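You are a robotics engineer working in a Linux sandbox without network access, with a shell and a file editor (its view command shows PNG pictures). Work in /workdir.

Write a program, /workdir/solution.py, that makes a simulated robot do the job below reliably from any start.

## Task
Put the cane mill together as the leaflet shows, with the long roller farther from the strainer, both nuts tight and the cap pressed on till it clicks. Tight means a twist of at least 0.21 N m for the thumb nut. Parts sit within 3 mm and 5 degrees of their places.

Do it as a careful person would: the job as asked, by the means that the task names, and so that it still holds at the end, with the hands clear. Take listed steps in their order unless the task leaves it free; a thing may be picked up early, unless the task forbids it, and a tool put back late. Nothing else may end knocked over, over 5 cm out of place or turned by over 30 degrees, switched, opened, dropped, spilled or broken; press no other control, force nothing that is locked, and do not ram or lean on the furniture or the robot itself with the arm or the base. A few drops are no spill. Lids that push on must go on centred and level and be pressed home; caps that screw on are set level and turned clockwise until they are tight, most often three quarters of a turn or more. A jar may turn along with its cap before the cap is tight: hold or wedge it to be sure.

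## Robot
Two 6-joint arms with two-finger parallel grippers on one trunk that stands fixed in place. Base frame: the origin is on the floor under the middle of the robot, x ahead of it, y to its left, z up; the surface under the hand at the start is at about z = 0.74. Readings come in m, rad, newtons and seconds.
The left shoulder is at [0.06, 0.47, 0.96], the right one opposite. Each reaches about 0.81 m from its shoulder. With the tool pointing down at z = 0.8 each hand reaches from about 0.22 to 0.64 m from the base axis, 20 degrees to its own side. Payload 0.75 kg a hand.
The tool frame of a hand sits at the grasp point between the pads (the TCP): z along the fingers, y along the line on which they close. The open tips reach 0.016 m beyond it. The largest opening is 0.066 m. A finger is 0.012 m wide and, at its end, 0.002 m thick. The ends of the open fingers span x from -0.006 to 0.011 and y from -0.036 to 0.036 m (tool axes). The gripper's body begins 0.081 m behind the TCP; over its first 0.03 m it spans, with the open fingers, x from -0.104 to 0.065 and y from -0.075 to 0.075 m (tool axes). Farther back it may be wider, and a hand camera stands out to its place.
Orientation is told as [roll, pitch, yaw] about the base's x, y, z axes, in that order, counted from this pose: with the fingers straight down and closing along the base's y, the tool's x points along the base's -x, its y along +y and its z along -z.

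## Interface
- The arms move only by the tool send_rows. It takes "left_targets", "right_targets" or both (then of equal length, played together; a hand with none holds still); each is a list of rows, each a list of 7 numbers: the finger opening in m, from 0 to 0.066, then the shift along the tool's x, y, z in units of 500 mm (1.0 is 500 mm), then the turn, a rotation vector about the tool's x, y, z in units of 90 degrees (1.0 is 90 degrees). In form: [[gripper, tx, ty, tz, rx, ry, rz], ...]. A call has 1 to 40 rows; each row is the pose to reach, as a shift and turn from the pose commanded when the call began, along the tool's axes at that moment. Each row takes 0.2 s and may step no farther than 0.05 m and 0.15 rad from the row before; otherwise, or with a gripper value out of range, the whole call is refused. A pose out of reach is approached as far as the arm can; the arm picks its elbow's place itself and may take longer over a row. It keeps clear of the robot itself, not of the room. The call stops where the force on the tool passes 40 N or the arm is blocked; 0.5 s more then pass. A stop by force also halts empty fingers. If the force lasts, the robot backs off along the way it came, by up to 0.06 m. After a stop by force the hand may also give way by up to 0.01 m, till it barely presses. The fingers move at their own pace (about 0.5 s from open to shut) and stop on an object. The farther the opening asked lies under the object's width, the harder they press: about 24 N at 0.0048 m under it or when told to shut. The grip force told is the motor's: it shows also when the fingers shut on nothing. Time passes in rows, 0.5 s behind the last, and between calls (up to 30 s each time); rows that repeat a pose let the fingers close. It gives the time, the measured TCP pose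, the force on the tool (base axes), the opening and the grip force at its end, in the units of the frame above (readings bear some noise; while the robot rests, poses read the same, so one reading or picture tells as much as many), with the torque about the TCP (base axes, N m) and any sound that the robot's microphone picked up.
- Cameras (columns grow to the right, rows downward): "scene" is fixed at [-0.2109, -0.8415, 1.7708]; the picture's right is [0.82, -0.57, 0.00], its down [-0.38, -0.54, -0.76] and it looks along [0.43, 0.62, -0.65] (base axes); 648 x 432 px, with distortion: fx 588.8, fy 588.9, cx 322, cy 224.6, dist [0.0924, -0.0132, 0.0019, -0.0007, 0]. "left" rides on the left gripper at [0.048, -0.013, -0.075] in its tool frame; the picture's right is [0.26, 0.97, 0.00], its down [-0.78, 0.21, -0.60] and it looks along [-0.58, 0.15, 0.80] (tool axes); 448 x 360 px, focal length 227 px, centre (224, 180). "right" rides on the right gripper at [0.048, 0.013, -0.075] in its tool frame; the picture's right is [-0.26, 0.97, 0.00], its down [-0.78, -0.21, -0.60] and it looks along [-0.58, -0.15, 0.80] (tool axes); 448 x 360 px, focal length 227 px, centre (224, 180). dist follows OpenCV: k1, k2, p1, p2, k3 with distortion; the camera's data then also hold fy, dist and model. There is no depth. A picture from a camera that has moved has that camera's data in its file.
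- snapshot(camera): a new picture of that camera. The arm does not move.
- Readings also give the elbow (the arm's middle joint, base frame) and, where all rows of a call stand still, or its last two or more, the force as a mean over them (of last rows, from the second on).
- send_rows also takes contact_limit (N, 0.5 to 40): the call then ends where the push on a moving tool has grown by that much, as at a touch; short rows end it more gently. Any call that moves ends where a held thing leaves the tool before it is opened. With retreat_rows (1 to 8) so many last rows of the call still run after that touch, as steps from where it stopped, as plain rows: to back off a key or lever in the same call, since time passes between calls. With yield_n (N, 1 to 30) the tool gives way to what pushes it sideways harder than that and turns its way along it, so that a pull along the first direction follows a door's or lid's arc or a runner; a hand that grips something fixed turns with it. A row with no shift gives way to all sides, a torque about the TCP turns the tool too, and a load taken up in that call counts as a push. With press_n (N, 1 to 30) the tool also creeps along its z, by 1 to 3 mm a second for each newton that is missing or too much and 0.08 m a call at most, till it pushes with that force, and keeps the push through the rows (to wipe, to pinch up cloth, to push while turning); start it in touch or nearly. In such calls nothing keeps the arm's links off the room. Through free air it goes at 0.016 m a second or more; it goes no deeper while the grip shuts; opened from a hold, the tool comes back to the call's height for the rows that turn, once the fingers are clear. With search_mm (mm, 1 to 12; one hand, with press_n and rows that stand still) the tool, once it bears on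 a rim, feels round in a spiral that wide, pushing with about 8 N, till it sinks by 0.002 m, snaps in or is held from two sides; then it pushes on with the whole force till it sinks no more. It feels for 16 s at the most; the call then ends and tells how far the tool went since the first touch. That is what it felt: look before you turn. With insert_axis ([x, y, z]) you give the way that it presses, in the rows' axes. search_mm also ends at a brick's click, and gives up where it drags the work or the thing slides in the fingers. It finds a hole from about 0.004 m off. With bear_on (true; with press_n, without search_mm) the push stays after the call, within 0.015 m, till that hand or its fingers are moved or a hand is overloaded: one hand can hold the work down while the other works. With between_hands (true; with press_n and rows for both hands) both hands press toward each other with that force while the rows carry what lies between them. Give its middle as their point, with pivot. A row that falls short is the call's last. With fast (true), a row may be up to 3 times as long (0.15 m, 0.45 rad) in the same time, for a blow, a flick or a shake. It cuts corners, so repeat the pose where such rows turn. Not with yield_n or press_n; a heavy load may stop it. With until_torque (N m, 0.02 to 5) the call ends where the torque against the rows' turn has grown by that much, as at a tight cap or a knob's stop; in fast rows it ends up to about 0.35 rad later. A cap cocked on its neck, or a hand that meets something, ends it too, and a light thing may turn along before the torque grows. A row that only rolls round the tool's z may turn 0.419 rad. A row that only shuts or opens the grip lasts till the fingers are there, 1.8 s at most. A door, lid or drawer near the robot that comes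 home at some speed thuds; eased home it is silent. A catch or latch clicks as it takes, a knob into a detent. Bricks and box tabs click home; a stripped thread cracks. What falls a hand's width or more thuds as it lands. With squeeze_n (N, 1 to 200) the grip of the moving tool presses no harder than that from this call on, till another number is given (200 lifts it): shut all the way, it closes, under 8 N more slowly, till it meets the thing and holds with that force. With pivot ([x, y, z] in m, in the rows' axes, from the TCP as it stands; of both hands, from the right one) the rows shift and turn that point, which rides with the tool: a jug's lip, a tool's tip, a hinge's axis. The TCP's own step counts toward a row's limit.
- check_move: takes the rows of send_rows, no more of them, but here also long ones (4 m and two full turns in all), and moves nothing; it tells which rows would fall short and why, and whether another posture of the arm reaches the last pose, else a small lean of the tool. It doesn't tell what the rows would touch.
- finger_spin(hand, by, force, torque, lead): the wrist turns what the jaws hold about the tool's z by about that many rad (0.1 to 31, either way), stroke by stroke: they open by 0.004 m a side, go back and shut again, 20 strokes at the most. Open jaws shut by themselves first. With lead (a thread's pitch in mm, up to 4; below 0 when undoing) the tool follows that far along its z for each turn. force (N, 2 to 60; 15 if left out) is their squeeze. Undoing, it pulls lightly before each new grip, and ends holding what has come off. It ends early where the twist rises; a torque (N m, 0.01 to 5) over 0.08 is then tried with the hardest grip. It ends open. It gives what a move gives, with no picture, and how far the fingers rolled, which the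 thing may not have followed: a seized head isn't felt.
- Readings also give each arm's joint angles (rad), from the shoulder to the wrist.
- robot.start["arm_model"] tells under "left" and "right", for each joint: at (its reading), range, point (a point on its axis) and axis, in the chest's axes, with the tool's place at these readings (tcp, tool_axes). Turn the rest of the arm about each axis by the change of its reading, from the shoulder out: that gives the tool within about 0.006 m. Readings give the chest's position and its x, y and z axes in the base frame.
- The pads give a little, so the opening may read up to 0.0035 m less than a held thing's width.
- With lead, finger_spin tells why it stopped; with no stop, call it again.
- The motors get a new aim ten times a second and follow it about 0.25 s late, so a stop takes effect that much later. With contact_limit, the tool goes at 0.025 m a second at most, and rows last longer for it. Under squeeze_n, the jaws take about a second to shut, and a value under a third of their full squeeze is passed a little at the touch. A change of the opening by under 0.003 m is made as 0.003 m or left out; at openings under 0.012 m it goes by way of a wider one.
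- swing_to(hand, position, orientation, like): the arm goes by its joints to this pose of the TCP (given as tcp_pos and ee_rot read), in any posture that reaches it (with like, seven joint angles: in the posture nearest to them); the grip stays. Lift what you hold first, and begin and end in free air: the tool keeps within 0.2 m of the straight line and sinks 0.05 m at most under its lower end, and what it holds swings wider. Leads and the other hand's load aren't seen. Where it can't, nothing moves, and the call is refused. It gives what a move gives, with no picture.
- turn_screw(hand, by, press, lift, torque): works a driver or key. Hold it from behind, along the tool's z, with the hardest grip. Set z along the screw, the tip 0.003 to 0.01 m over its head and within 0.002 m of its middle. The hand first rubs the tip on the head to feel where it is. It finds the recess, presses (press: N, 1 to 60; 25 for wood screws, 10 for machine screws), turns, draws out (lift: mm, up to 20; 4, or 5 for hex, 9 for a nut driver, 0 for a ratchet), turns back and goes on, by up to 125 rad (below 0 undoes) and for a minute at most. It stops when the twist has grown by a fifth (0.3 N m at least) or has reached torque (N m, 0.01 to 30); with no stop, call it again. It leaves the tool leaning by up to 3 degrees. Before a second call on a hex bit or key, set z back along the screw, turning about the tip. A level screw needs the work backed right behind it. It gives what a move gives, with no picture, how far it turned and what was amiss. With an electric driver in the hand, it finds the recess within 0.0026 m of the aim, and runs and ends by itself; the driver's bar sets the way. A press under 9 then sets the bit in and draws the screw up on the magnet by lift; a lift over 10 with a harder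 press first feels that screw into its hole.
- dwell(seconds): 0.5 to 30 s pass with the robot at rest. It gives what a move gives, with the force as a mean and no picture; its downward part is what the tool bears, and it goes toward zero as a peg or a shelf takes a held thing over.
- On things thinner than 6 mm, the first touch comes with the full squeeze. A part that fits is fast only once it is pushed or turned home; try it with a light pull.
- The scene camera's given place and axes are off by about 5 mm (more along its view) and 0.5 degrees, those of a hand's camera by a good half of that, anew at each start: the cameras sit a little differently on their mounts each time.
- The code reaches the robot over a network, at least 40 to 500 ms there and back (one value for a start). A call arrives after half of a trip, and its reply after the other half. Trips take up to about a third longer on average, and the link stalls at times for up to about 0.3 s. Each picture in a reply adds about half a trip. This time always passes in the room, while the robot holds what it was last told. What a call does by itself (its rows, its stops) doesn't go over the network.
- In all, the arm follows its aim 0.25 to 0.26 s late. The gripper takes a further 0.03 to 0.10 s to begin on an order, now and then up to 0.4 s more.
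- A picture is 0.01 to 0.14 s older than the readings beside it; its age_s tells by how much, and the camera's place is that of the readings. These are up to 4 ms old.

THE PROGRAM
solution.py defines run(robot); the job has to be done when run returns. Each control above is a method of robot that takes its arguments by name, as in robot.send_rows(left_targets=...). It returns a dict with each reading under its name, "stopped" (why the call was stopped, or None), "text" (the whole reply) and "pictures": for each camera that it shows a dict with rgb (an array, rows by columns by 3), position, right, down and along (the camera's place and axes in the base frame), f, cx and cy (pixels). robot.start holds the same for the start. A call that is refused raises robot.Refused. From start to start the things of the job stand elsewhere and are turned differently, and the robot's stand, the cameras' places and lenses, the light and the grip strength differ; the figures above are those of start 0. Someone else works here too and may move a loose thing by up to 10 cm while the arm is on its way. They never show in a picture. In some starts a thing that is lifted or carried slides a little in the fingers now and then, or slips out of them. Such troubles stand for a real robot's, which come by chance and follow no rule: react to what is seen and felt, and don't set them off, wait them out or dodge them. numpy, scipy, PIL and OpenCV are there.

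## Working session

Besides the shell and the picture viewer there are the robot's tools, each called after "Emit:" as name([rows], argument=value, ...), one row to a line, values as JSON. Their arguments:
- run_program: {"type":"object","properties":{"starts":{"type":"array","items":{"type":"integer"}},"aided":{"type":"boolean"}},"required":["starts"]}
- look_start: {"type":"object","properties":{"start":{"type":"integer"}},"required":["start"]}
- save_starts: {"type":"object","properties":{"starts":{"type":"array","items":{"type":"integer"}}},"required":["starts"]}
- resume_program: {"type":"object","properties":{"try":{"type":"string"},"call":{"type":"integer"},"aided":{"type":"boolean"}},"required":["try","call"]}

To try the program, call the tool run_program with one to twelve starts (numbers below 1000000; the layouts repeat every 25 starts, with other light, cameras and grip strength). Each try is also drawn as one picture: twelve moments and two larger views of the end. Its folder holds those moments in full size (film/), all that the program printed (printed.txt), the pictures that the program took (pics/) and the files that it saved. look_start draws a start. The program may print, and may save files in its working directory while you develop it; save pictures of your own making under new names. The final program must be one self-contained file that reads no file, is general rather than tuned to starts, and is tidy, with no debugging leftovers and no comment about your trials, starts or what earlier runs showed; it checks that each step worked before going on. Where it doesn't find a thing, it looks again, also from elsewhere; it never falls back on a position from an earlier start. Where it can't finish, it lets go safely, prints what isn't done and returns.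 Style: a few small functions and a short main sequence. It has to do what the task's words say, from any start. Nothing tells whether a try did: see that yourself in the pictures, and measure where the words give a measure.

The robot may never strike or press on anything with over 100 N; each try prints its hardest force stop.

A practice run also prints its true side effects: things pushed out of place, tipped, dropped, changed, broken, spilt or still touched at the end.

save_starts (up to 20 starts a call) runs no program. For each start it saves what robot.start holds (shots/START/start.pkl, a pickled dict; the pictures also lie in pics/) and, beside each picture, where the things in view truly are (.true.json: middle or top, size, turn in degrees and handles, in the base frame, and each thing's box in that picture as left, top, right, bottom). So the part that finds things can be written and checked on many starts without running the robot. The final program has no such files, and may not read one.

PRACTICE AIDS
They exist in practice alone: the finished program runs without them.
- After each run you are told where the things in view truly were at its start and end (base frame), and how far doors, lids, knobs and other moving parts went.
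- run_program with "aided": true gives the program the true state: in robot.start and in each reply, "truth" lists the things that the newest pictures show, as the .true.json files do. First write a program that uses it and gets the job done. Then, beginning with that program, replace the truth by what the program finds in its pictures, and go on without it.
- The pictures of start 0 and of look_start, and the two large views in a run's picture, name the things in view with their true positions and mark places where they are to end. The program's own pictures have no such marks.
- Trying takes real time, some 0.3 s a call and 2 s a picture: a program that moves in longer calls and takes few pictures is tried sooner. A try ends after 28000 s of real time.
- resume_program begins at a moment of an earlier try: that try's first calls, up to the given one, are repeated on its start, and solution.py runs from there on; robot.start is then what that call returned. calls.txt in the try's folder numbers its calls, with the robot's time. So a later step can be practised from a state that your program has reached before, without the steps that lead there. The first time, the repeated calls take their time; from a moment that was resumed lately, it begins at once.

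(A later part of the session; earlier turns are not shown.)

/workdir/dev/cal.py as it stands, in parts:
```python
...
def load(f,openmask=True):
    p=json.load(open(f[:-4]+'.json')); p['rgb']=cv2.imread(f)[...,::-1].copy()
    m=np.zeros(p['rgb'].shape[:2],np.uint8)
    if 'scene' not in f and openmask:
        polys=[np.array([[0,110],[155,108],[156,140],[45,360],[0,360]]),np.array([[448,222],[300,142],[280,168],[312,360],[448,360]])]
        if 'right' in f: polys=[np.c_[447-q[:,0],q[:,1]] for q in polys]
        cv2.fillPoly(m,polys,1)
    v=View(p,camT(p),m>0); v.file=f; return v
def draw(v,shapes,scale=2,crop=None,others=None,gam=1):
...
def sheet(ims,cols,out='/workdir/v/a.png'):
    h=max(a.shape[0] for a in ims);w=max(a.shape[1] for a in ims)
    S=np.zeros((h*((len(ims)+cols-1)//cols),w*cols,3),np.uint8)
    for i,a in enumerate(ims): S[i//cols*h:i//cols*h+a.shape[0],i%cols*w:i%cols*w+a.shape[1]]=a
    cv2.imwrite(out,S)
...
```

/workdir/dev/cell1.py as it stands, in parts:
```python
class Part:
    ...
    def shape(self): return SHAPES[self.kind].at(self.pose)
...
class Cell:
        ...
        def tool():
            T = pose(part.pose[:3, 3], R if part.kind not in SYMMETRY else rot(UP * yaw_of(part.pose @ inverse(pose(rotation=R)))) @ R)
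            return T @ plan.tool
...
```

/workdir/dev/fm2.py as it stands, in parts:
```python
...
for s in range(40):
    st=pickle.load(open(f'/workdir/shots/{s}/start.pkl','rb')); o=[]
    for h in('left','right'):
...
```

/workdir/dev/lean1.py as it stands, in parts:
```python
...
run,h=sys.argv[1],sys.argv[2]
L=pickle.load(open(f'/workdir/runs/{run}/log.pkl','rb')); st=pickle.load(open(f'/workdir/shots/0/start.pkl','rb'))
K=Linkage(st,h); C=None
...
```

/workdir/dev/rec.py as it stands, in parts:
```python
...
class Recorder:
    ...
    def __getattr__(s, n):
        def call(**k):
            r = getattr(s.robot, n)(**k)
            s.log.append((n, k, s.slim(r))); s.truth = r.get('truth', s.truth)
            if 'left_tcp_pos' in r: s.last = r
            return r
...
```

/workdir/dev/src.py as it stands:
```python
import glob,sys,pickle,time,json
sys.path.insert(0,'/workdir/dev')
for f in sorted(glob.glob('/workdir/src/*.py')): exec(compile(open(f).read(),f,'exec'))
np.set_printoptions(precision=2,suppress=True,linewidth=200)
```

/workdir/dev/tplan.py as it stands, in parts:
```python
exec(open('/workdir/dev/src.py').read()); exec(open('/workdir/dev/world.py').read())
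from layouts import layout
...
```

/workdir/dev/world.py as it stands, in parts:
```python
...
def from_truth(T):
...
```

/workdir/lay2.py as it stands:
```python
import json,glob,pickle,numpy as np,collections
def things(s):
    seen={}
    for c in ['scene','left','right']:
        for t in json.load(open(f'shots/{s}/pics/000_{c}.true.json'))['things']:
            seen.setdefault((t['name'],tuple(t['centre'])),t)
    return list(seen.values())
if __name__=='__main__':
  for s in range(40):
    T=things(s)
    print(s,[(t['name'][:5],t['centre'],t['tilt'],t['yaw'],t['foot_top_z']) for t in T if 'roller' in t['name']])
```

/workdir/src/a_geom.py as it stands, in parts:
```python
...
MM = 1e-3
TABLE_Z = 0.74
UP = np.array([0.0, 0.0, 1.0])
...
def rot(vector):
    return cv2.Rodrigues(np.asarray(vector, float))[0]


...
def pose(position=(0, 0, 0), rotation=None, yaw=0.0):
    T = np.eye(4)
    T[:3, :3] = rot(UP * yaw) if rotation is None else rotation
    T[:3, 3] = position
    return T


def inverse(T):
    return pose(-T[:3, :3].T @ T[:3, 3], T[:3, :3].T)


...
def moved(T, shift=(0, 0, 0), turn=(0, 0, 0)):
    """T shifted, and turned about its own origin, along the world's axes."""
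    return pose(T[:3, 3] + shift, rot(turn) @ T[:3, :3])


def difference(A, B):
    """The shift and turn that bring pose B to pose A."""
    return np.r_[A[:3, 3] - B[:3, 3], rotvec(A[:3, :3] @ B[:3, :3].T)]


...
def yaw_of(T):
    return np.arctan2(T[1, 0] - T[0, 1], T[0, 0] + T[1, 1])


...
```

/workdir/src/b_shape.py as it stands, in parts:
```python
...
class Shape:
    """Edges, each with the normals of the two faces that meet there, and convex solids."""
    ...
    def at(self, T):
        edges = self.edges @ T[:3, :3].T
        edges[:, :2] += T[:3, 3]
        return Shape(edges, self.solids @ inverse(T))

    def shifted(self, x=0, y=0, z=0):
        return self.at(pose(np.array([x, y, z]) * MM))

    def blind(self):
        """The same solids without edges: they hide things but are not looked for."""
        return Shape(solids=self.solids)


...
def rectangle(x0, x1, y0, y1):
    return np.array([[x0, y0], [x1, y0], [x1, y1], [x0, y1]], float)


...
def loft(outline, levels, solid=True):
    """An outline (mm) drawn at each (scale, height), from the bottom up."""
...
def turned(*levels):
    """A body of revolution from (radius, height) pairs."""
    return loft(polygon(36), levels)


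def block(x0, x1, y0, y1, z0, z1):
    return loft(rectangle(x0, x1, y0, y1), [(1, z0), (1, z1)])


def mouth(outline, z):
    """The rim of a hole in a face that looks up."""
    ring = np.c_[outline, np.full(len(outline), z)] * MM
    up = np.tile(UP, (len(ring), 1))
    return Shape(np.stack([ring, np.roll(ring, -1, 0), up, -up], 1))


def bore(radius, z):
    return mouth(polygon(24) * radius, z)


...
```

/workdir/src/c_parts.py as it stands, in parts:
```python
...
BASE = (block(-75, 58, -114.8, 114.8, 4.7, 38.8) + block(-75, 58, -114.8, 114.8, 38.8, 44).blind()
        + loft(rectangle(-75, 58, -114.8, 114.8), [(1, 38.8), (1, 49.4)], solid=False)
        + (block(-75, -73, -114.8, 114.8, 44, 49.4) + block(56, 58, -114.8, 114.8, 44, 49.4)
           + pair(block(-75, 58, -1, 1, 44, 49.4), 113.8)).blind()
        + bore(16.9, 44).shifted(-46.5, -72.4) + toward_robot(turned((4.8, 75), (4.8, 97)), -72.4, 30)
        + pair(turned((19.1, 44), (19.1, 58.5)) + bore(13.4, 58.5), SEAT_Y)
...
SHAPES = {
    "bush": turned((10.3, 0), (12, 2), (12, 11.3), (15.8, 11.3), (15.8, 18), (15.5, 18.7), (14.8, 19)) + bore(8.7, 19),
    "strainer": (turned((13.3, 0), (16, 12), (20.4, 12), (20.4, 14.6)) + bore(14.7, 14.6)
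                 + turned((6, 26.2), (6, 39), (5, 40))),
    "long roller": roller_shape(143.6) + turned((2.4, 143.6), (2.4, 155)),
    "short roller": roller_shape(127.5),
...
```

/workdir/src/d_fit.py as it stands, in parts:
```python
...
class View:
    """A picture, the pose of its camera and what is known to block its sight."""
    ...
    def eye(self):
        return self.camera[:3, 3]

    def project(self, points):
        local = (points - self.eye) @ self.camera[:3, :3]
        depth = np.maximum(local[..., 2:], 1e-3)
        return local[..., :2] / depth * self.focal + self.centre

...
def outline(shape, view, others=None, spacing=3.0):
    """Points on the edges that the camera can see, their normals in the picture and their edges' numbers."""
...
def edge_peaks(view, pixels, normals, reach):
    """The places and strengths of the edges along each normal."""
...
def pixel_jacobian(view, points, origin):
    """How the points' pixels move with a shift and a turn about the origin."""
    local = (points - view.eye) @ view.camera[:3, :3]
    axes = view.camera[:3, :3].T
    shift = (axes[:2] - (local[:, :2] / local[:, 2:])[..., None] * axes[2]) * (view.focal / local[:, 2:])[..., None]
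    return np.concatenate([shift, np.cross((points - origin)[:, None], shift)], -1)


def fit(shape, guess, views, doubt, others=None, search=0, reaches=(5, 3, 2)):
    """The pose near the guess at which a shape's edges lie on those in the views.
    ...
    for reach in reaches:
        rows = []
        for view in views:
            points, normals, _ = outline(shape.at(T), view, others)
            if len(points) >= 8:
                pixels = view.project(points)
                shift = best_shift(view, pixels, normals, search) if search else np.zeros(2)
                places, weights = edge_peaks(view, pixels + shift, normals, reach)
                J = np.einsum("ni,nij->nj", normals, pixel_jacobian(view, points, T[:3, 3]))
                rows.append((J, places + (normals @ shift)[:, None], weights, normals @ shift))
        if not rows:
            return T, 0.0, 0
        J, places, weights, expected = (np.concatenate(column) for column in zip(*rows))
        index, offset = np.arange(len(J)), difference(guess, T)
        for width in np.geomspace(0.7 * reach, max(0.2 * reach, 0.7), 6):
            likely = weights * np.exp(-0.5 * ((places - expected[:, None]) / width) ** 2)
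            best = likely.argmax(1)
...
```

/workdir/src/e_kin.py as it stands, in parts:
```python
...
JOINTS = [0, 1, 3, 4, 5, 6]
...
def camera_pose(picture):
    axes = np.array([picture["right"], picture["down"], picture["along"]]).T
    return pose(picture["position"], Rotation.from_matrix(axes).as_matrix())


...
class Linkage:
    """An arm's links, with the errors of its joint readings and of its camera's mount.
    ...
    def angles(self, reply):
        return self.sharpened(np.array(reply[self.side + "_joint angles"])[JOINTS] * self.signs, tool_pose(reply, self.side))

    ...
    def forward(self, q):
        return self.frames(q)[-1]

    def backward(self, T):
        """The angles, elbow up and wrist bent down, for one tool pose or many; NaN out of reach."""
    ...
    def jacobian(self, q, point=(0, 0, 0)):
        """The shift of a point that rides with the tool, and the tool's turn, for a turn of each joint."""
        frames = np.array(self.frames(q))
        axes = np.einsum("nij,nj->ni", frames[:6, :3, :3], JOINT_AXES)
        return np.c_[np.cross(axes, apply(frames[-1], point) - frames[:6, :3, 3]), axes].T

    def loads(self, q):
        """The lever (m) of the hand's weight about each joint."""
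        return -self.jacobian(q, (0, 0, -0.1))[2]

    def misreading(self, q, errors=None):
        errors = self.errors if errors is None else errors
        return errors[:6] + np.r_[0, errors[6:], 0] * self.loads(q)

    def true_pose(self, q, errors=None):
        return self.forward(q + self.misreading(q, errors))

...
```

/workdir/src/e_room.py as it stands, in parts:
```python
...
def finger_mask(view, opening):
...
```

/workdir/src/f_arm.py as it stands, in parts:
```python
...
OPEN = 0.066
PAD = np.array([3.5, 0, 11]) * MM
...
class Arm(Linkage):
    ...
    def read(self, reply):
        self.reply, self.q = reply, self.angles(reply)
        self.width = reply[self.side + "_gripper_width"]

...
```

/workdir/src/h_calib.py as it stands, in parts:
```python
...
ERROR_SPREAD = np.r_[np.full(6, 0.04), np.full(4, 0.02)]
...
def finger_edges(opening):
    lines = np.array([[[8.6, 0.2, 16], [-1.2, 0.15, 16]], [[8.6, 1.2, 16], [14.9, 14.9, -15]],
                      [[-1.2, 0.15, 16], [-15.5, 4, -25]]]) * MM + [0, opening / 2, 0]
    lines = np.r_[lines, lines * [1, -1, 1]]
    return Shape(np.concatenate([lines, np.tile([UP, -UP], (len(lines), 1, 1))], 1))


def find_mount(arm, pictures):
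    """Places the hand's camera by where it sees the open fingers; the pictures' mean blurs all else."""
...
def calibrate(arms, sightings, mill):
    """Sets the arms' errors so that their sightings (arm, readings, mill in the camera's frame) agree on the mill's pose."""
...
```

```bash
cd /workdir && for s in 0 1; do grep -v "#ck\|^  File\|^    " runs/017_start$s/dbg.txt | cut -c1-200; echo; done
```

```text
32 mill [473.   -2.1] 3.4 res [0.8 0.5 0.9 3.5 3.6 2.3] found 0.68
32 ===== 0 bush left [ 1.   0.7 28. ] w 0.0315
34  see [ 6.1  0.8 -0.1 -0.1 -0.4 14.2] f 0.61 157
36  see [-0.  -1.   1.1 -0.4 -1.5  1.6] f 0.66 163
38  grasp err [ 1.3 -0.  -0.5 -0.3 -0.1  0.5] width 30.2
40  hand [ 0.5 -1.3 -0.7  0.5 -8.6 -0.2] f 0.66 131 w 30.2
43  hand [-0.2  0.   0.9  2.3 69.3 -1.6] f 0.30 127 w 30.2
43  mill [ 1.8 -0.1  1. ] f 0.62 ERR [ -0.2   1.5  21.1 -19.8  82.6   1.6] 
51  servo [[-0.4, 0.8, 14.2], [-0.9, 0.7, 13.3], [-0.4, 0.8, 12.2], [0.5, 0.6, 11.9], [0.8, 0.1, 11.6], [-0.4, -0.0, 9.2]]
53  lower [(6, [-0.3, -0.2, 9.1]), ('wig', [0.6, 0.1, 7.3])]
54  mill [2.3 0.1 1.1] f 0.63 ERR [ 0.7  0.   6.8  7.  13.8  6.2] end
54   TRUTH [0.47, 0.026, 0.8] 90.0 6 [0.789, 0.812]
59  touch [ 0.2 -0.1  4.7]
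60   lean 13 [1.98, 4.53, 18.08] 
61  leant [-4.7  6.  -3.3]
61   TRUTH [0.469, 0.026, 0.797] 90.0 3 [0.787, 0.808]
63  placed [ -0.5  -0.8   0.7  27.1 -21.2   2.3] f 0.66 0.55
63   TRUTH [0.47, 0.026, 0.797] 90.0 3 [0.787, 0.808]
63 ===== 1 bush left [ 1.   0.7 28. ] w 0.0315
65 MOVED 0.07750839461050037
65 setback moved
66 ===== 1 bush left [ 1.   0.7 28. ] w 0.0315
68  see [ 6.   0.7 -0.2 -1.2 -0.4 15.9] f 0.67 154
70  see [-0.3 -1.   1.  -1.  -0.8  1.3] f 0.70 163
72  grasp err [ 0.9 -0.3 -0.5 -4.7 -5.6  1.2] width 30.2
74  hand [ 1.3 -1.6 -0.9  9.8  3.4 -4.6] f 0.67 131 w 30.2
77  hand [ -0.   -0.2   0.3   3.4 -34.7  -1.7] f 0.60 132 w 30.2
77  mill [ 0.5 -1.2  0.5] f 0.58 ERR [ -3.    2.6  22.1 -22.4  -3.2   4.4] 
81  servo [[0.7, 0.1, 16.1], [0.4, -0.3, 15.9]]
82  lower [(6, [0.1, -0.3, 8.0])]
83  mill [ 0.5 -1.2  0.8] f 0.58 ERR [-0.7 -0.4  7.9  3.2 10.3 -4.7] end
83   TRUTH [0.469, -0.028, 0.805] 15.0 2 [0.795, 0.815]
88  touch [2.  0.8 9.2]
89   lean 13 [-1.75, 2.86, 23.22] 
90  leant [-2.3  0.2  0.8]
90   TRUTH [0.47, -0.027, 0.797] 15.0 0 [0.787, 0.806]
92  placed [ -0.4   0.4   0.1 -24.3 -13.5  -2.8] f 0.67 0.68
92   TRUTH [0.47, -0.027, 0.797] 15.0 0 [0.787, 0.806]
92 ===== 2 strainer left [ 0.9  1.  35. ] w 0.012
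94  see [ 3.8 -2.7  2.4 -0.9  0.2  4.1] f 0.70 228
96  see [-0.  -0.1 -0.1 -2.2 -0.6 -2.4] f 0.69 242
98  grasp err [ 1.  -2.   3.3  0.6 -5.1 -4.8] width 11.5
100  hand [-0.4 -1.6  0.4  6.   0.9 -4.5] f 0.64 225 w 11.5
103  hand [ 1.   0.3 -0.5 -4.3 23.5  2.6] f 0.69 225 w 11.8
103  mill [ 1.1 -0.9 -0.6] f 0.57 ERR [-0.6  1.9 28.7 26.7  7.8  4.5] 
111  servo [[0.5, 1.1, 17.9], [-0.2, -1.2, 16.8], [0.6, 0.3, 14.4], [-0.4, 0.6, 12.8], [-0.8, -0.4, 11.7], [-0.7, 0.6, 19.9]]
113  lower [(7, [-0.1, 0.4, 8.2]), (2, [0.2, -0.0, 4.4])]
114  mill [ 1.5 -1.3 -0.5] f 0.51 ERR [-0.9  0.9  4.1  8.6 -0.5  0.5] end
114   TRUTH [0.424, -0.073, 0.794] 26.0 1 [0.774, 0.814]
117  placed [  0.1   0.2   1.8   3.3  10.3 -11.3] f 0.66 0.55
117   TRUTH [0.425, -0.073, 0.792] 26.0 0 [0.772, 0.812]
117 ===== 3 long roller left [ 1.  1. 35.] w 0.046
119  see [ 5.8  0.1  2.6  7.9 -5.8 48.9] f 0.51 203
121  see [  -0.5   -3.4    2.9  -15.5    5.3 -112.9] f 0.56 412
123  grasp err [-1.5  1.4 -0.5  4.6  5.8  2.1] width 47.7
125  hand [ 1.3  0.3 -0.5  7.5  7.5 -0.9] f 0.65 376 w 47.7
128  hand [  0.4  -0.1  -0.2 -11.8   5.3 -21.1] f 0.59 376 w 47.7
128  mill [ 2.5 -0.2  0.1] f 0.71 ERR [-0.7  1.6 29.9  2.4  9.7  4.9] 
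136  servo [[0.3, 0.8, 23.7], [-0.0, 0.7, 23.0], [1.3, -0.4, 22.8], [1.8, -0.0, 22.5], [0.7, 0.1, 22.4], [0.6, 0.1, 22.3]]
139  lower [(12, [2.5, -0.0, 21.6]), ('wig', [3.6, -1.0, 21.6]), ('wig', [3.5, -3.1, 21.8])]
140  mill [2.5 0.2 0.1] f 0.73 ERR [  3.2  -2.8  21.5 -10.6   3.4  -2.4] end
140   TRUTH [0.476, 0.025, 0.884] 0.0 1 [0.805, 0.962]

32 mill [520.7  -5.2] -16.1 res [0.6 0.7 0.8 4.2 4.7 2.5] found 0.7
32 ===== 0 bush right [ 1.   0.6 35. ] w 0.0315
34  see [-1.  -4.5  0.4 -2.3 -3.  14.6] f 0.59 155
36  see [ 0.4 -0.8  0.  -3.5 -7.2 -0.8] f 0.60 156
38  grasp err [-0.6 -0.7 -0.5 -2.  -1.1  2.3] width 30.2
40  hand [ -1.3  -1.4   1.4   0.2 -24.5   0.3] f 0.64 123 w 30.2
43  mill [ 0.6 -0.3  1.1] f 0.64 ERR [ 0.2  1.  26.7 -3.4  0.1  3.8] 
47  servo [[-1.1, -0.5, 15.9], [0.4, 0.1, 14.0]]
49  lower [(6, [1.4, 0.7, 9.1]), ('wig', [0.5, 0.3, 6.0])]
50  mill [ 1.  -0.2  1.2] f 0.69 ERR [ 0.9  0.3  6.3  0.9 -4.6  1.6] end
50   TRUTH [0.52, 0.027, 0.804] 14.0 2 [0.794, 0.814]
55  touch [ 1.6 -0.   7.4]
56   lean 13 [-3.11, -3.74, 19.97] 
57  leant [-2.4 -0.  -0.2]
57   TRUTH [0.52, 0.027, 0.797] 14.0 0 [0.787, 0.806]
59  placed [ -0.2   0.4  -0.1  13.8 -13.5  13.8] f 0.67 0.58
59   TRUTH [0.52, 0.027, 0.797] 14.0 0 [0.787, 0.806]
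59 ===== 1 bush left [ 1.   0.6 35. ] w 0.0315
62  see [ 2.2 -2.   2.4 -1.9  0.1 -7.4] f 0.65 166
64  see [-0.1 -1.2 -0.8 -6.3  0.9  0.7] f 0.58 173
66  grasp err [-0.4 -0.9 -0.5  4.5 -0.6  0.1] width 30.2
68  hand [ 0.2  0.8  0.6  7.8  4.  -5.6] f 0.56 145 w 30.2
71  hand [ -0.2  -0.    0.8  -9.8 -33.2   5.5] f 0.68 145 w 30.2
71  mill [-0.2 -1.1  1.4] f 0.70 ERR [ -0.3   1.2  20.4 -13.6  -9.3  -2.2] 
78  servo [[-0.5, -2.2, 16.4], [0.7, -0.1, 15.4], [1.1, 0.7, 14.4], [-0.3, -1.1, 14.3], [0.2, -0.5, 14.0]]
79  lower [(6, [-0.5, 0.5, 7.6])]
80  mill [-0.3 -0.7  1.5] f 0.69 ERR [-0.3 -0.1  7.8 13.5  8.3  2.3] end
80   TRUTH [0.52, -0.027, 0.805] 15.0 3 [0.794, 0.815]
85  touch [1.5 1.  7.9]
86   lean 13 [-1.83, 3.6, 21.63] 
87  leant [-2.5 -0.  -0.5]
87   TRUTH [0.52, -0.028, 0.797] 15.0 0 [0.787, 0.806]
89  placed [ -0.4  -0.    0.3 -15.3  -6.5  26. ] f 0.72 0.66
89   TRUTH [0.52, -0.028, 0.797] 15.0 0 [0.787, 0.806]
89 ===== 2 strainer right [ 1.  1. 20.] w 0.012
92  see [ 0.7 -3.2  1.9  1.  -0.3 -7.7] f 0.72 212
94  see [-0.1 -0.  -0.8  1.4  0.3 -0.8] f 0.69 229
96  grasp err [ -2.5  -3.2  -3.6 -15.3   9.6  -0.2] width 11.7
98  hand [ 1.   1.7 -0.5  5.9  0.5 -2.4] f 0.56 180 w 11.7
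102  mill [ 0.8 -0.4  0.9] f 0.64 ERR [-3.5  1.6 24.5  3.9 23.5  4.8] 
106  servo [[-0.0, 0.0, 18.7], [0.6, -0.1, 16.3]]
108  lower [(7, [-0.3, 0.5, 7.0]), (2, [-0.5, 0.8, 2.4])]
109  mill [ 0.9 -0.7  1.2] f 0.61 ERR [ -0.2   0.2   2.1  -7.5 -12.8   0.3] end
109   TRUTH [0.474, -0.072, 0.794] 15.0 1 [0.773, 0.814]
112  placed [ -0.5   0.3   1.3  -8.3  -5.9 -22.5] f 0.65 0.55
112   TRUTH [0.474, -0.072, 0.792] 15.0 0 [0.772, 0.812]
112 ===== 3 long roller left [ 1.  1. 41.] w 0.046
115  see [  5.3  -5.3   2.2  -6.2  -3.8 -36.2] f 0.59 188
117  see [ 1.7  0.6  0.8 13.6 -3.   7.1] f 0.55 409
119  grasp err [-2.3 -0.5 -1.5 -0.3  6.5  1.8] width 47.2
121  hand [0.6 0.6 0.  0.4 3.6 6.7] f 0.59 365 w 47.2
124  mill [0.6 0.  1. ] f 0.74 ERR [ 1.   2.1 30.   1.8  5.3 -0.5] 
129  servo [[1.1, 0.3, 23.0], [-0.6, -1.0, 22.2], [-0.5, -0.2, 20.5]]
133  lower [(12, [2.7, -0.4, 19.4]), ('wig', [1.5, 2.2, 9.1]), (7, [1.7, 1.9, 9.0]), (2, [1.9, 1.5, 4.2])]
134  hand [ 1.3  0.3 -1.  -5.5 28.6 -2.4] f 0.60 361 w 47.2
134  mill [-0.  -0.4  1.7] f 0.78 ERR [ 0.9  1.9  4.1  5.8 24.2  5. ] end
134   TRUTH [0.522, 0.027, 0.868] 28.0 1 [0.79, 0.946]
137  placed [  0.    0.3   1.9  -1.4   7.8 -35.2] f 0.69 0.57
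137   TRUTH [0.521, 0.027, 0.868] 28.0 0 [0.79, 0.945]
137 ===== 4 short roller left [ 1.  1. 70.] w 0.0146
139  see [ 1.9 -6.3  3.8  1.3 -0.9 55.8] f 0.51 142
141  see [ -1.7   1.3   1.8   5.2   7.4 -10.2] f 0.55 292
143  grasp err [  0.1  -1.1   1.6   9.1   6.4 -16.3] width 15.5
145  hand [  1.    0.3   1.5   8.  -16.2   9. ] f 0.60 251 w 15.5
146 travel stopped stopped in row 4 (left hand): the arm was blocked; the commanded pose is now the measured one
146 Traceback (most recent call last):
<run_path>.Setback: blocked
```

```bash
cd /workdir && cat > dev/vw.py <<'E'
exec(open('/workdir/dev/src.py').read()); exec(open('/workdir/dev/cal.py').read().split('np.set_printoptions(precision=2,suppress=True,linewidth=200)')[1])
def views(run): return pickle.load(open(f'/workdir/runs/{run}/views.pkl','rb'))
def V(d): return View(d['picture'],d['camera'] if d['what']!='hand' else d['mount'],d['mask'])
def shape_of(d): return sum((SHAPES[k].at(T) for k,T in d['placed']),BASE) if d['kind']=='base' else SHAPES[d['kind']]
if __name__=='__main__':
    run,cols,scale,crop=sys.argv[1],int(sys.argv[2]),float(sys.argv[3]),int(sys.argv[4]); ims=[]
    for a in sys.argv[5:]:
        n,w=a.split(':')
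        for d in views(run):
            if d['call']==int(n) and d['what'][0]==w[0]:
                v=V(d); v.file='%9s.png'%a; ims.append(draw(v,[shape_of(d).at(d['T'])],scale,crop or None))
    sheet(ims,cols)
E
python dev/vw.py 017_start0 3 2 520 121:t 128:h 140:h
```

```text
(no output)
```

View /workdir/v/a.png

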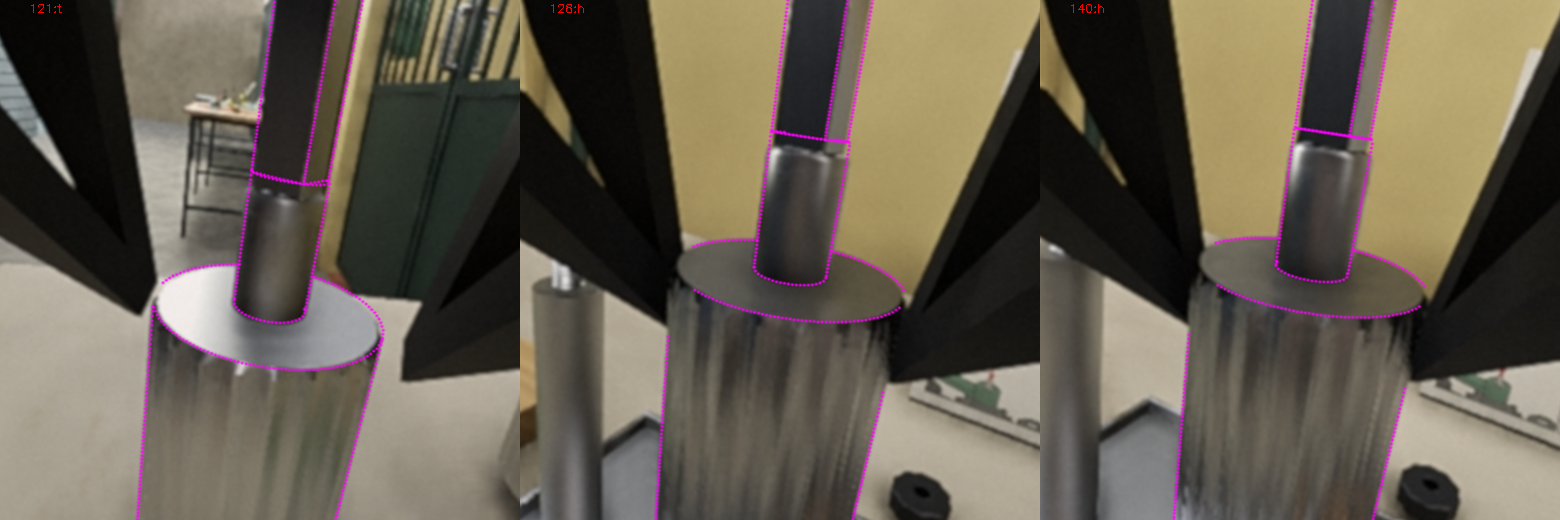

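```bash
cd /workdir; python - <<'E'
import pickle,glob
for r in ('004_start0','005_start0','006_start0','006_start8','017_start1'):
    L=pickle.load(open(f'runs/{r}/log.pkl','rb')); S=[x for x in L if x[0]=='snapshot']
    print(r,len(L),len(S),len(glob.glob(f'runs/{r}/pics/*.png')),list(S[3][2].keys()),list(list(S[3][2]['pictures'].values())[0].keys()))
print(S[3][2]['truth'][0]); print(open(sorted(glob.glob(f'runs/{r}/pics/*.json'))[5]).read()); print(S[2][2]['pictures'])
E
cat dev/layouts.py
```

```text
import sys; sys.path.insert(0,'/workdir')
from lay2 import *
def layout(s):
    T=things(s)
    if s+25<40:
        for t in things(s+25):
            if not any(u['name']==t['name'] and np.linalg.norm(np.subtract(u['centre'],t['centre']))<.01 for u in T): T.append(t)
    return T
if __name__=='__main__':
  for s in range(25):
    T=layout(s); b=[t for t in T if 'base' in t['name']]
    L=np.array([.06,.47]);R=np.array([.06,-.47])
    d=lambda p:(np.linalg.norm(p[:2]-L),np.linalg.norm(p[:2]-R))
    far=[(t['name'].split()[-1][:5],'%.2f/%.2f'%d(np.array(t['centre']))) for t in T if min(d(np.array(t['centre'])))>.62 and 'base' not in t['name'] and 'leaf' not in t['name']]
    m=np.array(b[0]['centre'][:2])+[.018,0] if b else np.zeros(2)
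    print(s,m.round(2),'L %.2f R %.2f'%d(m),len(T),far)Traceback (most recent call last):
  File "<stdin>", line 4, in <module>
KeyError: 'pictures'
```

```bash
cd /workdir && python - <<'E'
import pickle,glob
for r in ('005_start0','006_start8','017_start1'):
    L=pickle.load(open(f'runs/{r}/log.pkl','rb')); S=[x for x in L if x[0]=='snapshot']
    print(r,len(L),len(S),len(glob.glob(f'runs/{r}/pics/*.png')),S[3][1],list(S[3][2].keys()))
print(S[3][2]['truth'][0]); print(open(sorted(glob.glob(f'runs/{r}/pics/*.json'))[5]).read()[:500]); print(S[2][2]['pictures']); print(S[3][2]['text'][:200])
E
ls runs/005_start0/pics | head -20 | tr '\n' ' '
```

```text
005_start0 114 46 49 {'camera': 'right'} ['stopped', 'text', 'taken', 'truth', 'cams']
006_start8 94 45 48 {'camera': 'left'} ['stopped', 'text', 'taken', 'truth', 'cams']
017_start1 147 45 48 {'camera': 'left'} ['stopped', 'text', 'taken', 'truth', 'pictures']
{'name': 'bronze bush', 'centre': [0.405, -0.154, 0.75], 'size': [0.032, 0.032, 0.019], 'yaw': -21.0, 'tilt': 0, 'foot_top_z': [0.74, 0.759]}
{"position": [0.4638, 0.1486, 1.0309], "right": [0.9773, 0.0564, 0.2041], "down": [-0.1168, -0.6603, 0.7418], "along": [0.1766, -0.7489, -0.6388], "f": 227.0, "cx": 224.0, "cy": 180.0, "age_s": 0.12}
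{'left': {'position': array([0.4638, 0.1486, 1.0309]), 'right': array([0.9773, 0.0564, 0.2041]), 'down': array([-0.1168, -0.6603,  0.7418]), 'along': array([ 0.1766, -0.7489, -0.6388]), 'f': 227.0, 'cx': 224.0, 'cy': 180.0, 'age_s': 0.12}}
taken
000_left.json 000_left.png 000_right.json 000_right.png 000_scene.json 000_scene.png 003_right.json 003_right.png 006_right.json 006_right.png 008_right.json 008_right.png 011_right.json 011_right.png 013_right.json 013_right.png 018_right.json 018_right.png 021_right.json 021_right.png 
```

```bash
cd /workdir && cat > dev/parts.tpl <<'E'
# ---------------------------------------------------------------- the mill and its parts (mm)

def square(half):
    return rectangle(-half, half, -half, half)


def star(n, radii, phases):
    angles = (np.arange(n)[:, None] + phases) * 2 * np.pi / n
    return np.c_[(radii * np.cos(angles)).ravel(), (radii * np.sin(angles)).ravel()]


def pair(shape, y):
    return shape.shifted(y=y) + shape.shifted(y=-y)


def toward_robot(shape, y, z):
    return shape.at(pose([0, y * MM, z * MM], rot([0, -np.pi / 2, 0])))


def roller_shape(square_end):
    return (turned((<stub=7>, 0), (<stub>, <r0=17>), (<roll=23.7>, <r0>), (<roll>, <r1=77>), (<rollb=22.7>, <r2=78>),
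                   (<neck=7.6>, <r2>), (<neck>, <n1=102>))
            + loft(square(<sq=5.4>), [(1, <n1>), (1, square_end)]))


SEAT_Y, POST_Y, DECK = <seat=27.1>, <post=92.4>, <deck=44>
TRAY = rectangle(<bx0=-75>, <bx1=58>, -<by=114.8>, <by>)
BASE = (loft(TRAY, [(1, <bz0=4.7>), (1, <bz1=38.8>)]) + loft(TRAY, [(1, <bz1>), (1, DECK)]).blind()
        + loft(TRAY, [(1, <bz1>), (1, <rim=49.4>)], solid=False)
        + (block(<bx0>, <bx0+2>, -<by>, <by>, DECK, <rim>) + block(<bx1-2>, <bx1>, -<by>, <by>, DECK, <rim>)
           + pair(block(<bx0>, <bx1>, -1, 1, DECK, <rim>), <by-1>)).blind()
        + bore(<drain=16.9>, DECK).shifted(<dx=-46.5>, <dy=-72.4>) + toward_robot(turned((<sp=4.8>, -<bx0>), (<sp>, <sp1=97>)), <dy>, <spz=30>)
        + pair(turned((<boss=19.1>, DECK), (<boss>, <bossz=58.5>)) + bore(<seatr=13.4>, <bossz>), SEAT_Y)
        + pair(turned((<pin=2.8>, DECK), (<pin>, <pinz=57>), (<pin-1.4>, <pinz+2>)).shifted(<px=-51.1>), <py=27.1>)
        + pair(turned((<pr=8.9>, DECK), (<pr>, <pz=137.1>), (<stud=3.8>, <pz>), (<stud>, <sz=160.5>), (<stud-1>, <sz+1>)), POST_Y))
SHAPES = {
    "bush": (turned((<bu-1.7>, 0), (<bu=12>, 2), (<bu>, <bu0=11.3>), (<fl=15.8>, <bu0>), (<fl>, <fl1=18>), (<fl-.3>, <fl1+.7>), (<fl2=14.8>, <bu1=19>))
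             + bore(<bub=8.7>, <bu1>)),
    "strainer": (turned((<s0=13.3>, 0), (<s1=16>, <sz1=12>), (<s2=20.4>, <sz1>), (<s2>, <sz2=14.6>)) + bore(<s3=14.7>, <sz2>)
                 + turned((<s4=6>, <sz3=26.2>), (<s4>, <sz4=39>), (<s4-1>, <sz4+1>))),
    "long roller": roller_shape(<lsq=143.6>) + turned((<lp=2.4>, <lsq>), (<lp>, <ltop=155>)),
    "short roller": roller_shape(<ssq=127.5>),
    "guide": (block(<gx0=-12.9>, <gx1=16.9>, -<gy=37>, <gy>, 0, <gz=2.5>) + block(<gx2=13.2>, <gx1>, -<gy2=25.9>, <gy2>, <gz>, <gtop=80>)
              + pair(bore(<gh=3.5>, <gz>), <ghy=27.1>) + toward_robot(turned((<gf0=16.6>, -<gx2>), (<gf1=20.3>, <gfx=2.8>)), 0, <gfz=54.6>)),
    "bridge": block(-<brx=24>, <brx>, -<bry=110>, <bry>, 0, <brz=10.3>) + pair(bore(<brh=11.8>, <brz>), <brs=27.1>) + pair(bore(<brp=4.2>, <brz>), <brq=92.4>),
    "nut": (loft(star(10, [<nu0=14.5>, <nu1=15.2>], [0, 0.5]), [(1, <nz0=5.5>), (1, <nz1=16>)], solid=False)
            + turned((<nu0>, 0), (<nu0>, <nz1>)).blind() + bore(<nub=4.3>, <nz1>)),
    "gear": (loft(star(12, [<ge0=21.3>, <ge1=30.2>, <ge1>, <ge0>], [-0.32, -0.094, 0.094, 0.32]), [(1, 0), (1, <gez=9.5>)], solid=False)
             + turned((22, 0), (22, <gez>)).blind() + turned((<hub=13>, <gez>), (<hub>, <hubz=22>)) + mouth(square(<gsq=5.7>), <hubz>)),
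    "crank": (turned((<ch=13.3>, 0), (<ch>, <chz=15.6>)) + mouth(square(<csq=5.7>), <chz>) + block(12, <cl=114.5>, -<cw=8.4>, <cw>, <cz0=0>, <cz=7>)
              + turned((<k0=8.7>, <cz>), (<k1=10.7>, <kz1=11>), (<k1>, <kz2=50.5>), (<k3=7>, <kz3=58>)).shifted(<kx=108.3>)),
    "cap": turned((<cap=12>, 0), (<cap>, <capz=15.5>), (<cap2=11>, <capz2=16.5>)),
}

E
cat > dev/tpl.py <<'E'
import re,json,os
TPL=open('/workdir/dev/parts.tpl').read()
DEFAULT={k:float(v) for k,v in re.findall(r'<(\w+)=(-?[\d.]+)>',TPL)}
def theta(): return {**DEFAULT,**({k:v for k,v in json.load(open('/workdir/dev/theta.json')).items() if k in DEFAULT} if os.path.exists('/workdir/dev/theta.json') else {})}
def text(th,digits=4): return re.sub(r'<(\w+)(?:=-?[\d.]+)?([+-][\d.]+)?>',lambda m:'%g'%round(th[m[1]]+float(m[2] or 0),digits),TPL)
if __name__=='__main__': open('/workdir/src/c_parts.py','w').write(text(theta(),1))
E
cat > dev/gba.py <<'E'
exec(open('/workdir/dev/vw.py').read().split("if __name__")[0]); exec(open('/workdir/dev/world.py').read())
import tpl,os,re
np.set_printoptions(precision=1)
def make(th):
    g=dict(globals()); exec(tpl.text(th),g); return {**g['SHAPES'],'base':g['BASE'],'fingers':finger_edges(OPEN)}
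th=tpl.theta(); keys=[k for k in th if k not in ('cz0',)]; th0=dict(tpl.DEFAULT)
RUNS=sys.argv[2:]; arms={}; shots=[]; objs={}
for run in RUNS:
    s=int(run.split('start')[1]); L=pickle.load(open(f'/workdir/runs/{run}/log.pkl','rb'))
    sp=f'/workdir/shots/{s}/start.pkl'; st=pickle.load(open(sp,'rb'))
    for h in('left','right'):
        if (s,h) not in arms:
            K=arms[s,h]=Linkage(st,h); find_mount(K,[st['pictures'][h]]); K.mount0=K.mount; K.sight=[]
    files=[f for f in sorted(glob.glob(f'/workdir/runs/{run}/pics/*.png')) if not os.path.basename(f).startswith('000')]
    VS=views(run) if os.path.exists(f'/workdir/runs/{run}/views.pkl') else []; last=L[0][2]; k=0
    for i,(n,kw,r) in enumerate(L):
        if 'left_tcp_pos' in r: last=r
        if n!='snapshot': continue
        f=files[k]; k+=1; h=kw['camera']
        if h=='scene' or not r.get('truth'): continue
        K=arms[s,h]; p=json.load(open(f[:-4]+'.json')); p['rgb']=cv2.imread(f)[...,::-1].copy()
        q=K.backward(camera_pose(p)@inverse(K.given_mount))
        if not np.abs(q-np.array(last[h+'_joint angles'])[JOINTS]*K.signs).max()<.06: continue
        v=View(p,K.mount); v.mask=finger_mask(v,last[h+'_gripper_width']); v.file=f
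        held=[d for d in VS if d['call']==i and d['what']=='hand']; items=[]
        mill,parts,_=from_truth(r['truth'])
        if mill is not None: items.append(('base',mill))
        for kind,T,t in parts:
            if held and kind==held[0]['kind'] and np.linalg.norm(T[:3,3]-K.forward(q)[:3,3])<.12: continue
            if t['tilt']==0 and T[2,3]==TABLE_Z: items.append((kind,T))
            else: items.append(('?'+kind,T))
        names=[]
        for kind,T in items:
            name=(s,kind,*np.round(T[:3,3],4),round(yaw_of(T),2)); objs.setdefault(name,[T,T]); names.append(name)
        shots.append(dict(arm=(s,h),q=q,v=v,names=names,held=[(d['kind'],d['T']) for d in held if d['f']>.5],blind=[(d['kind'],d['T']) for d in held],off=np.zeros(6),run=run))
print(len(shots),'shots',len(objs),'objects')
cache='/workdir/dev/gba_state.pkl'; old=pickle.load(open(cache,'rb')) if os.path.exists(cache) else {}
S=make(th)
for s in {a[0] for a in arms}:
    pairs=[arms[s,'left'],arms[s,'right']]
    if (s,'left') in old:
        for K in pairs: K.errors,K.mount=old[s,K.side]
        continue
    for rd in range(3):
        sight=[]
        for sh in [x for x in shots if x['arm'][0]==s and not x['blind'] and x['names'] and x['names'][0][1]=='base'][:60]:
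            K=arms[sh['arm']]; v=sh['v']; v.camera=K.true_pose(sh['q'])@K.mount; M=objs[sh['names'][0]][0]
            if rd==0: T,f,c=max([fit(BASE,moved(M,turn=v.camera[:3,2]*a),[v],[.015]*3+[.04]*3,search=28,reaches=(8,6,4,2)) for a in(-.06,0,.06)],key=lambda t:t[1])
            else: T,f,c=fit(BASE,M,[v],[.005]*3+[.015]*3)
            if c>300 and f>.45: sight.append((K,sh['q'],inverse(v.camera)@T))
        M2=calibrate(pairs,sight,M)
    for sh in shots:
        if sh['arm'][0]==s: sh['fix']=M2@inverse(M)
A={a:len(keys)+16*i for i,a in enumerate(arms)}; n0=len(keys)+16*len(arms); O={o:n0+3*i for i,o in enumerate(x for x in objs if x[1][0]!='?')}; N=n0+3*len(O)
for it in range(int(sys.argv[1])):
    t0=time.time(); S=make(th); dS={k:[] for k in S}
    for j,k in enumerate(keys):
        S2=make({**th,k:th[k]+.05})
        for name in S:
            d=(S2[name].edges[:,:2]-S[name].edges[:,:2])/.05
            if np.abs(d).max()>1e-7: dS[name].append((j,d))
    H=np.zeros((N,N)); g=np.zeros(N); F={}; offs=[]; loose=it<3 and not old
    for j,k in enumerate(keys): H[j,j]+=1/1.5**2; g[j]+=(th0[k]-th[k])/1.5**2
    for a,K in arms.items():
        w=1/np.r_[ERROR_SPREAD,[.0004]*3,[.005]*3]**2; i=A[a]+np.arange(16); H[i,i]+=w; g[i]-=w*np.r_[K.errors,difference(inverse(K.mount0)@pose(),inverse(K.mount))*0+difference(K.mount@inverse(K.mount0)@pose(PAD),pose(PAD))]
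    for o,i in O.items():
        w=1/np.array([.0004,.0004,.006] if o[1] not in('guide','crank') else [.003,.003,.01])**2; i=i+np.arange(3); H[i,i]+=w; g[i]+=w*difference(*objs[o])[[0,1,5]]
    for sh in shots:
        K=arms[sh['arm']]; v=sh['v']; q=sh['q']; tool=K.true_pose(q); cam=tool@K.mount; v.camera=cam
        things=[(o[1],objs[o][1],o) for o in sh['names']]; shapes=[S[k.strip('?')].at(T) for k,T,_ in things]; block_=[S[k].at(tool@T) for k,T in sh['blind']]
        use=[i for i,t in enumerate(things) if t[0][0]!='?' and np.linalg.norm(t[1][:3,3]-cam[:3,3])<(.6 if t[0]=='base' else .33)]
        if use:
            whole=sum((shapes[i] for i in use[1:]),shapes[use[0]]); rest=sum([x for i,x in enumerate(shapes) if i not in use]+block_,Shape())
            c=pose(cam[:3,3]); T,f,cnt=fit(whole.at(inverse(c)),sh.get('fix',np.eye(4))@c if it==0 else c,[v],[.003]*3+[.008]*3 if loose else [.001]*3+[.003]*3,rest,search=(14 if loose else 4),reaches=(4,2))
            v.camera=c@inverse(T)@cam; d=difference(v.camera,cam); offs.append(d)
            if f>.42:
                rows=[]
                for i in use:
                    kind,T,o=things[i]; near=[x for j,x in enumerate(shapes) if j!=i and np.linalg.norm(things[j][1][:3,3]-T[:3,3])<.25]
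                    pts,nn,e=outline(shapes[i],v,sum(near+block_,Shape()))
                    if len(pts)<10: continue
                    reach=3 if it<5 and not old else 2
                    pl,w=edge_peaks(v,v.project(pts),nn,reach); lk=w*np.exp(-.5*(pl/(.45*reach))**2); b=lk.argmax(1); ii=np.arange(len(b)); r=pl[ii,b]; w=lk[ii,b]*(.25 if kind=='base' else .5)
                    F.setdefault(kind,[]).append(np.mean(lk[ii,b])); J=np.zeros((len(pts),len(keys)+3+6))
                    Jo=np.einsum('ni,nij->nj',nn,pixel_jacobian(v,pts,T[:3,3])); E=shapes[i].edges
                    t=(np.linalg.norm(pts-E[e,0],axis=1)/np.linalg.norm(E[e,1]-E[e,0],axis=1))[:,None]
                    for j,dd in dS[kind]: J[:,j]=np.sum(Jo[:,:3]*((dd[e,0]*(1-t)+dd[e,1]*t)@T[:3,:3].T),1)
                    J[:,-9:-6]=Jo[:,[0,1,5]]; J[:,-6:]=-np.einsum('ni,nij->nj',nn,pixel_jacobian(v,pts,cam[:3,3])); rows.append((o,J,r,w))
                idx=np.r_[np.arange(len(keys)),np.concatenate([O[o]+np.arange(3) for o,*_ in rows]+[np.zeros(0,int)]),A[sh['arm']]+np.arange(16)]; m=len(idx); h=np.zeros((m+6,m+6)); gg=np.zeros(m+6)
                for j,(o,J,r,w) in enumerate(rows):
                    ix=np.r_[np.arange(len(keys)),len(keys)+3*j+np.arange(3),m+np.arange(6)]; h[np.ix_(ix,ix)]+=J.T*w@J; gg[ix]+=J.T*w@r
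                Jq=K.jacobian(q+K.misreading(q),K.mount[:3,3]); R=tool[:3,:3]; lev=R@(K.mount[:3,3]-PAD)
                B=np.zeros((6,m+6)); B[:,m-16:m]=-np.c_[Jq,(Jq*K.loads(q))[:,1:5],np.r_[R,0*R],np.r_[np.cross(R.T,lev).T,R]]; B[:,m:]=np.eye(6)
                sig=np.array([.0004]*3+[.0015]*3); W=1/sig**2/(1+np.sum((d/sig)**2)/(400 if loose else 25)); h+=B.T*W@B; gg-=B.T*W@d
                X=np.linalg.solve(h[m:,m:],np.c_[h[m:,:m],gg[m:]]); H[np.ix_(idx,idx)]+=h[:m,:m]-h[:m,m:]@X[:,:-1]; g[idx]+=gg[:m]-h[:m,m:]@X[:,-1]
        for j,(kind,T) in enumerate(sh['held']):
            v.camera=K.mount; T,f,c=fit(S[kind],T,[v],[.003,.001,.003,.02,.04,.03],reaches=(3,2)); sh['held'][j]=sh['blind'][j]=(kind,T); ST=S[kind].at(T); pts,nn,e=outline(ST,v)
            if len(pts)<10: continue
            pl,w=edge_peaks(v,v.project(pts),nn,2); lk=w*np.exp(-.5*(pl/.9)**2); b=lk.argmax(1); ii=np.arange(len(b)); r=pl[ii,b]; w=lk[ii,b]*.1; F.setdefault('h'+kind,[]).append(np.mean(lk[ii,b]))
            Jo=np.einsum('ni,nij->nj',nn,pixel_jacobian(v,pts,T[:3,3])); E=ST.edges; t=(np.linalg.norm(pts-E[e,0],axis=1)/np.linalg.norm(E[e,1]-E[e,0],axis=1))[:,None]
            J=np.zeros((len(pts),len(keys)))
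            for j,dd in dS[kind]: J[:,j]=np.sum(Jo[:,:3]*((dd[e,0]*(1-t)+dd[e,1]*t)@T[:3,:3].T),1)
            X=np.linalg.solve(Jo.T*w@Jo+np.diag(1/np.array([.01,.01,.01,.05,.1,.05])**2),Jo.T*w@np.c_[J,r]); n=len(keys)
            H[:n,:n]+=J.T*w@J-J.T*w@Jo@X[:,:-1]; g[:n]+=J.T*w@r-J.T*w@Jo@X[:,-1]
    d=np.linalg.solve(H,g)
    for j,k in enumerate(keys): th[k]=float(th[k]+1.3*d[j])
    for a,K in arms.items():
        x=d[A[a]:A[a]+16]; K.errors=K.errors+x[:10]; K.mount=pose(PAD+x[10:13],rot(x[13:]))@pose(-PAD)@K.mount
    for o,i in O.items(): objs[o][1]=moved(objs[o][1],[*d[i:i+2],0],UP*d[i+2])
    print(it,'%.0fs'%(time.time()-t0),'view offs',np.median(np.abs(offs),0)*1e3,'step %.2f'%np.abs(d[:len(keys)]).max(),flush=True)
print({k:(round(np.mean(x),2).item(),len(x)) for k,x in F.items()})
sd=np.sqrt(np.diag(np.linalg.inv(H)))
print(' '.join('%s=%.1f(%+.1f%s)'%(k,th[k],th[k]-th0[k],'?' if sd[j]>.35 else '') for j,k in enumerate(keys)))
for a,K in arms.items(): print(a,K.errors*1e3,difference(K.mount@inverse(K.mount0)@pose(PAD),pose(PAD))*1e3)
for kind in('guide','crank','base'): print(kind,[np.round((inverse(objs[o][0])@objs[o][1])[:2,3]*1e3,1).tolist() for o in O if o[1]==kind])
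json.dump(th,open('/workdir/dev/theta.json','w')); pickle.dump({a:(K.errors,K.mount) for a,K in arms.items()},open(cache,'wb'))
E
ls runs/004_start0/log.pkl; cd dev; timeout 570 python gba.py 7 005_start0 006_start0 006_start1 017_start0 017_start1 009_start0 014_start2 2>&1 | tail -30
```

```text
runs/004_start0/log.pkl
333 shots 74 objects
0 11s view offs [2.5 2.5 1.1 2.4 2.9 3.5] step 1.67
1 12s view offs [0.6 0.6 0.6 2.1 2.2 1.2] step 1.24
2 13s view offs [0.5 0.5 0.5 1.9 2.1 1.1] step 0.39
3 10s view offs [0.3 0.3 0.4 0.9 1.1 0.8] step 0.48
4 10s view offs [0.3 0.3 0.4 1.  1.1 0.8] step 0.51
5 11s view offs [0.3 0.4 0.4 1.  1.1 0.7] step 0.90
6 10s view offs [0.3 0.3 0.4 1.  1.1 0.7] step 0.34
{'base': (0.65, 260), 'bush': (0.69, 94), 'gear': (0.56, 42), 'guide': (0.64, 49), 'crank': (0.71, 10), 'cap': (0.82, 13), 'bridge': (0.76, 25), 'nut': (0.67, 38), 'long roller': (0.56, 23), 'short roller': (0.61, 38), 'strainer': (0.63, 41), 'hbush': (0.69, 25), 'hstrainer': (0.61, 14), 'hlong roller': (0.61, 11), 'hshort roller': (0.57, 7), 'hguide': (0.57, 5)}
stub=6.0(-1.0) r0=17.1(+0.1) roll=23.7(-0.0) r1=78.4(+1.4?) rollb=22.6(-0.1) r2=82.2(+4.2) neck=7.8(+0.2) n1=106.4(+4.4) sq=5.1(-0.3) seat=27.0(-0.1) post=92.0(-0.4) deck=43.4(-0.6) bx0=-74.5(+0.5) bx1=57.9(-0.1) by=115.1(+0.3) bz0=4.5(-0.2) bz1=38.3(-0.5) rim=48.6(-0.8) drain=16.9(+0.0) dx=-46.2(+0.3) dy=-71.8(+0.6) sp=4.6(-0.2) sp1=96.1(-0.9) spz=29.6(-0.4) boss=19.0(-0.1) bossz=57.7(-0.8) seatr=13.4(+0.0) pin=2.8(-0.0) pinz=56.5(-0.5) px=-51.0(+0.1) py=27.0(-0.1) pr=8.9(-0.0) pz=135.7(-1.4) stud=3.8(-0.0) sz=159.8(-0.7) bu=11.7(-0.3) bu0=10.6(-0.7) fl=15.6(-0.2) fl1=17.7(-0.3) fl2=15.0(+0.2) bu1=18.9(-0.1) bub=8.8(+0.1) s0=13.9(+0.6) s1=17.4(+1.4?) sz1=11.6(-0.4) s2=20.5(+0.1) sz2=14.2(-0.4) s3=14.7(-0.0) s4=6.0(+0.0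) sz3=25.8(-0.4) sz4=38.5(-0.5) lsq=144.7(+1.1) lp=2.5(+0.1) ltop=155.2(+0.2) ssq=127.8(+0.3) gx0=-12.9(-0.0) gx1=17.2(+0.3) gy=36.8(-0.2) gz=5.1(+2.6) gx2=13.4(+0.2) gy2=25.8(-0.1) gtop=79.5(-0.5) gh=3.6(+0.1) ghy=27.0(-0.1) gf0=16.8(+0.2) gf1=20.2(-0.1) gfx=2.9(+0.1) gfz=54.3(-0.3) brx=23.9(-0.1) bry=109.7(-0.3) brz=10.6(+0.3) brh=11.7(-0.1) brs=26.9(-0.2) brp=4.6(+0.4) brq=91.9(-0.5) nu0=14.4(-0.1) nu1=15.2(-0.0) nz0=5.1(-0.4) nz1=15.0(-1.0) nub=4.0(-0.3) ge0=21.5(+0.2) ge1=30.3(+0.1) gez=9.0(-0.5) hub=13.1(+0.1) hubz=20.7(-1.3) gsq=5.8(+0.1) ch=13.2(-0.1) chz=15.7(+0.1) csq=5.6(-0.1) cl=113.1(-1.4?) cw=8.3(-0.1) cz=7.4(+0.4) k0=6.7(-2.0?) k1=10.6(-0.1) kz1=10.3(-0.7?) kz2=50.3(-0.2?) k3=6.9(-0.1) kz3=57.3(-0.7) kx=106.9(-1.4) cap=12.2(+0.2) capz=14.0(-1.5) cap2=10.4(-0.6?) capz2=15.3(-1.2?)
(0, 'left') [  0.9 -10.6  13.4 -23.8 -24.5 -63.3   4.2 -16.7  47.7  58.6] [ 0.5  1.1 -0.1  1.7  0.5 -1.6]
(0, 'right') [-13.5  -4.8  11.5  31.5  -9.3 -17.3   6.   -6.3 -12.   -6.1] [-0.4  0.2 -0.1  2.6 -0.8 -0.4]
(1, 'left') [-32.8  -6.5   8.5  66.  -35.1 -13.   11.1 -10.9  37.6   0. ] [ 0.6 -0.4  0.4 -0.9 -1.3  0. ]
(1, 'right') [ -1.9  21.6 -27.4 -11.7  26.6 -46.  -23.6  35.5 -12.1  -2.3] [-0.1  0.3 -0.4  0.7 -3.8 -0.9]
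(2, 'left') [-10.4  27.2 -30.3  49.9  20.6  -2.5 -14.3  28.5   0.5 -14.7] [-1.2  2.1 -0.  -0.8  7.  -1.2]
(2, 'right') [ -0.7 -10.3   4.3  34.4 -48.2 -14.1  -0.7  31.   15.4  41.5] [ 1.7  0.2 -1.6 -1.1 -5.3 -0.3]
guide [[0.3, -0.4], [-0.5, 0.9], [0.7, -0.2], [-0.4, 1.0]]
crank [[-0.4, -0.5], [0.0, 0.0], [0.0, 0.0]]
base [[1.3, -0.6], [0.4, -1.3], [0.2, 1.3]]
```

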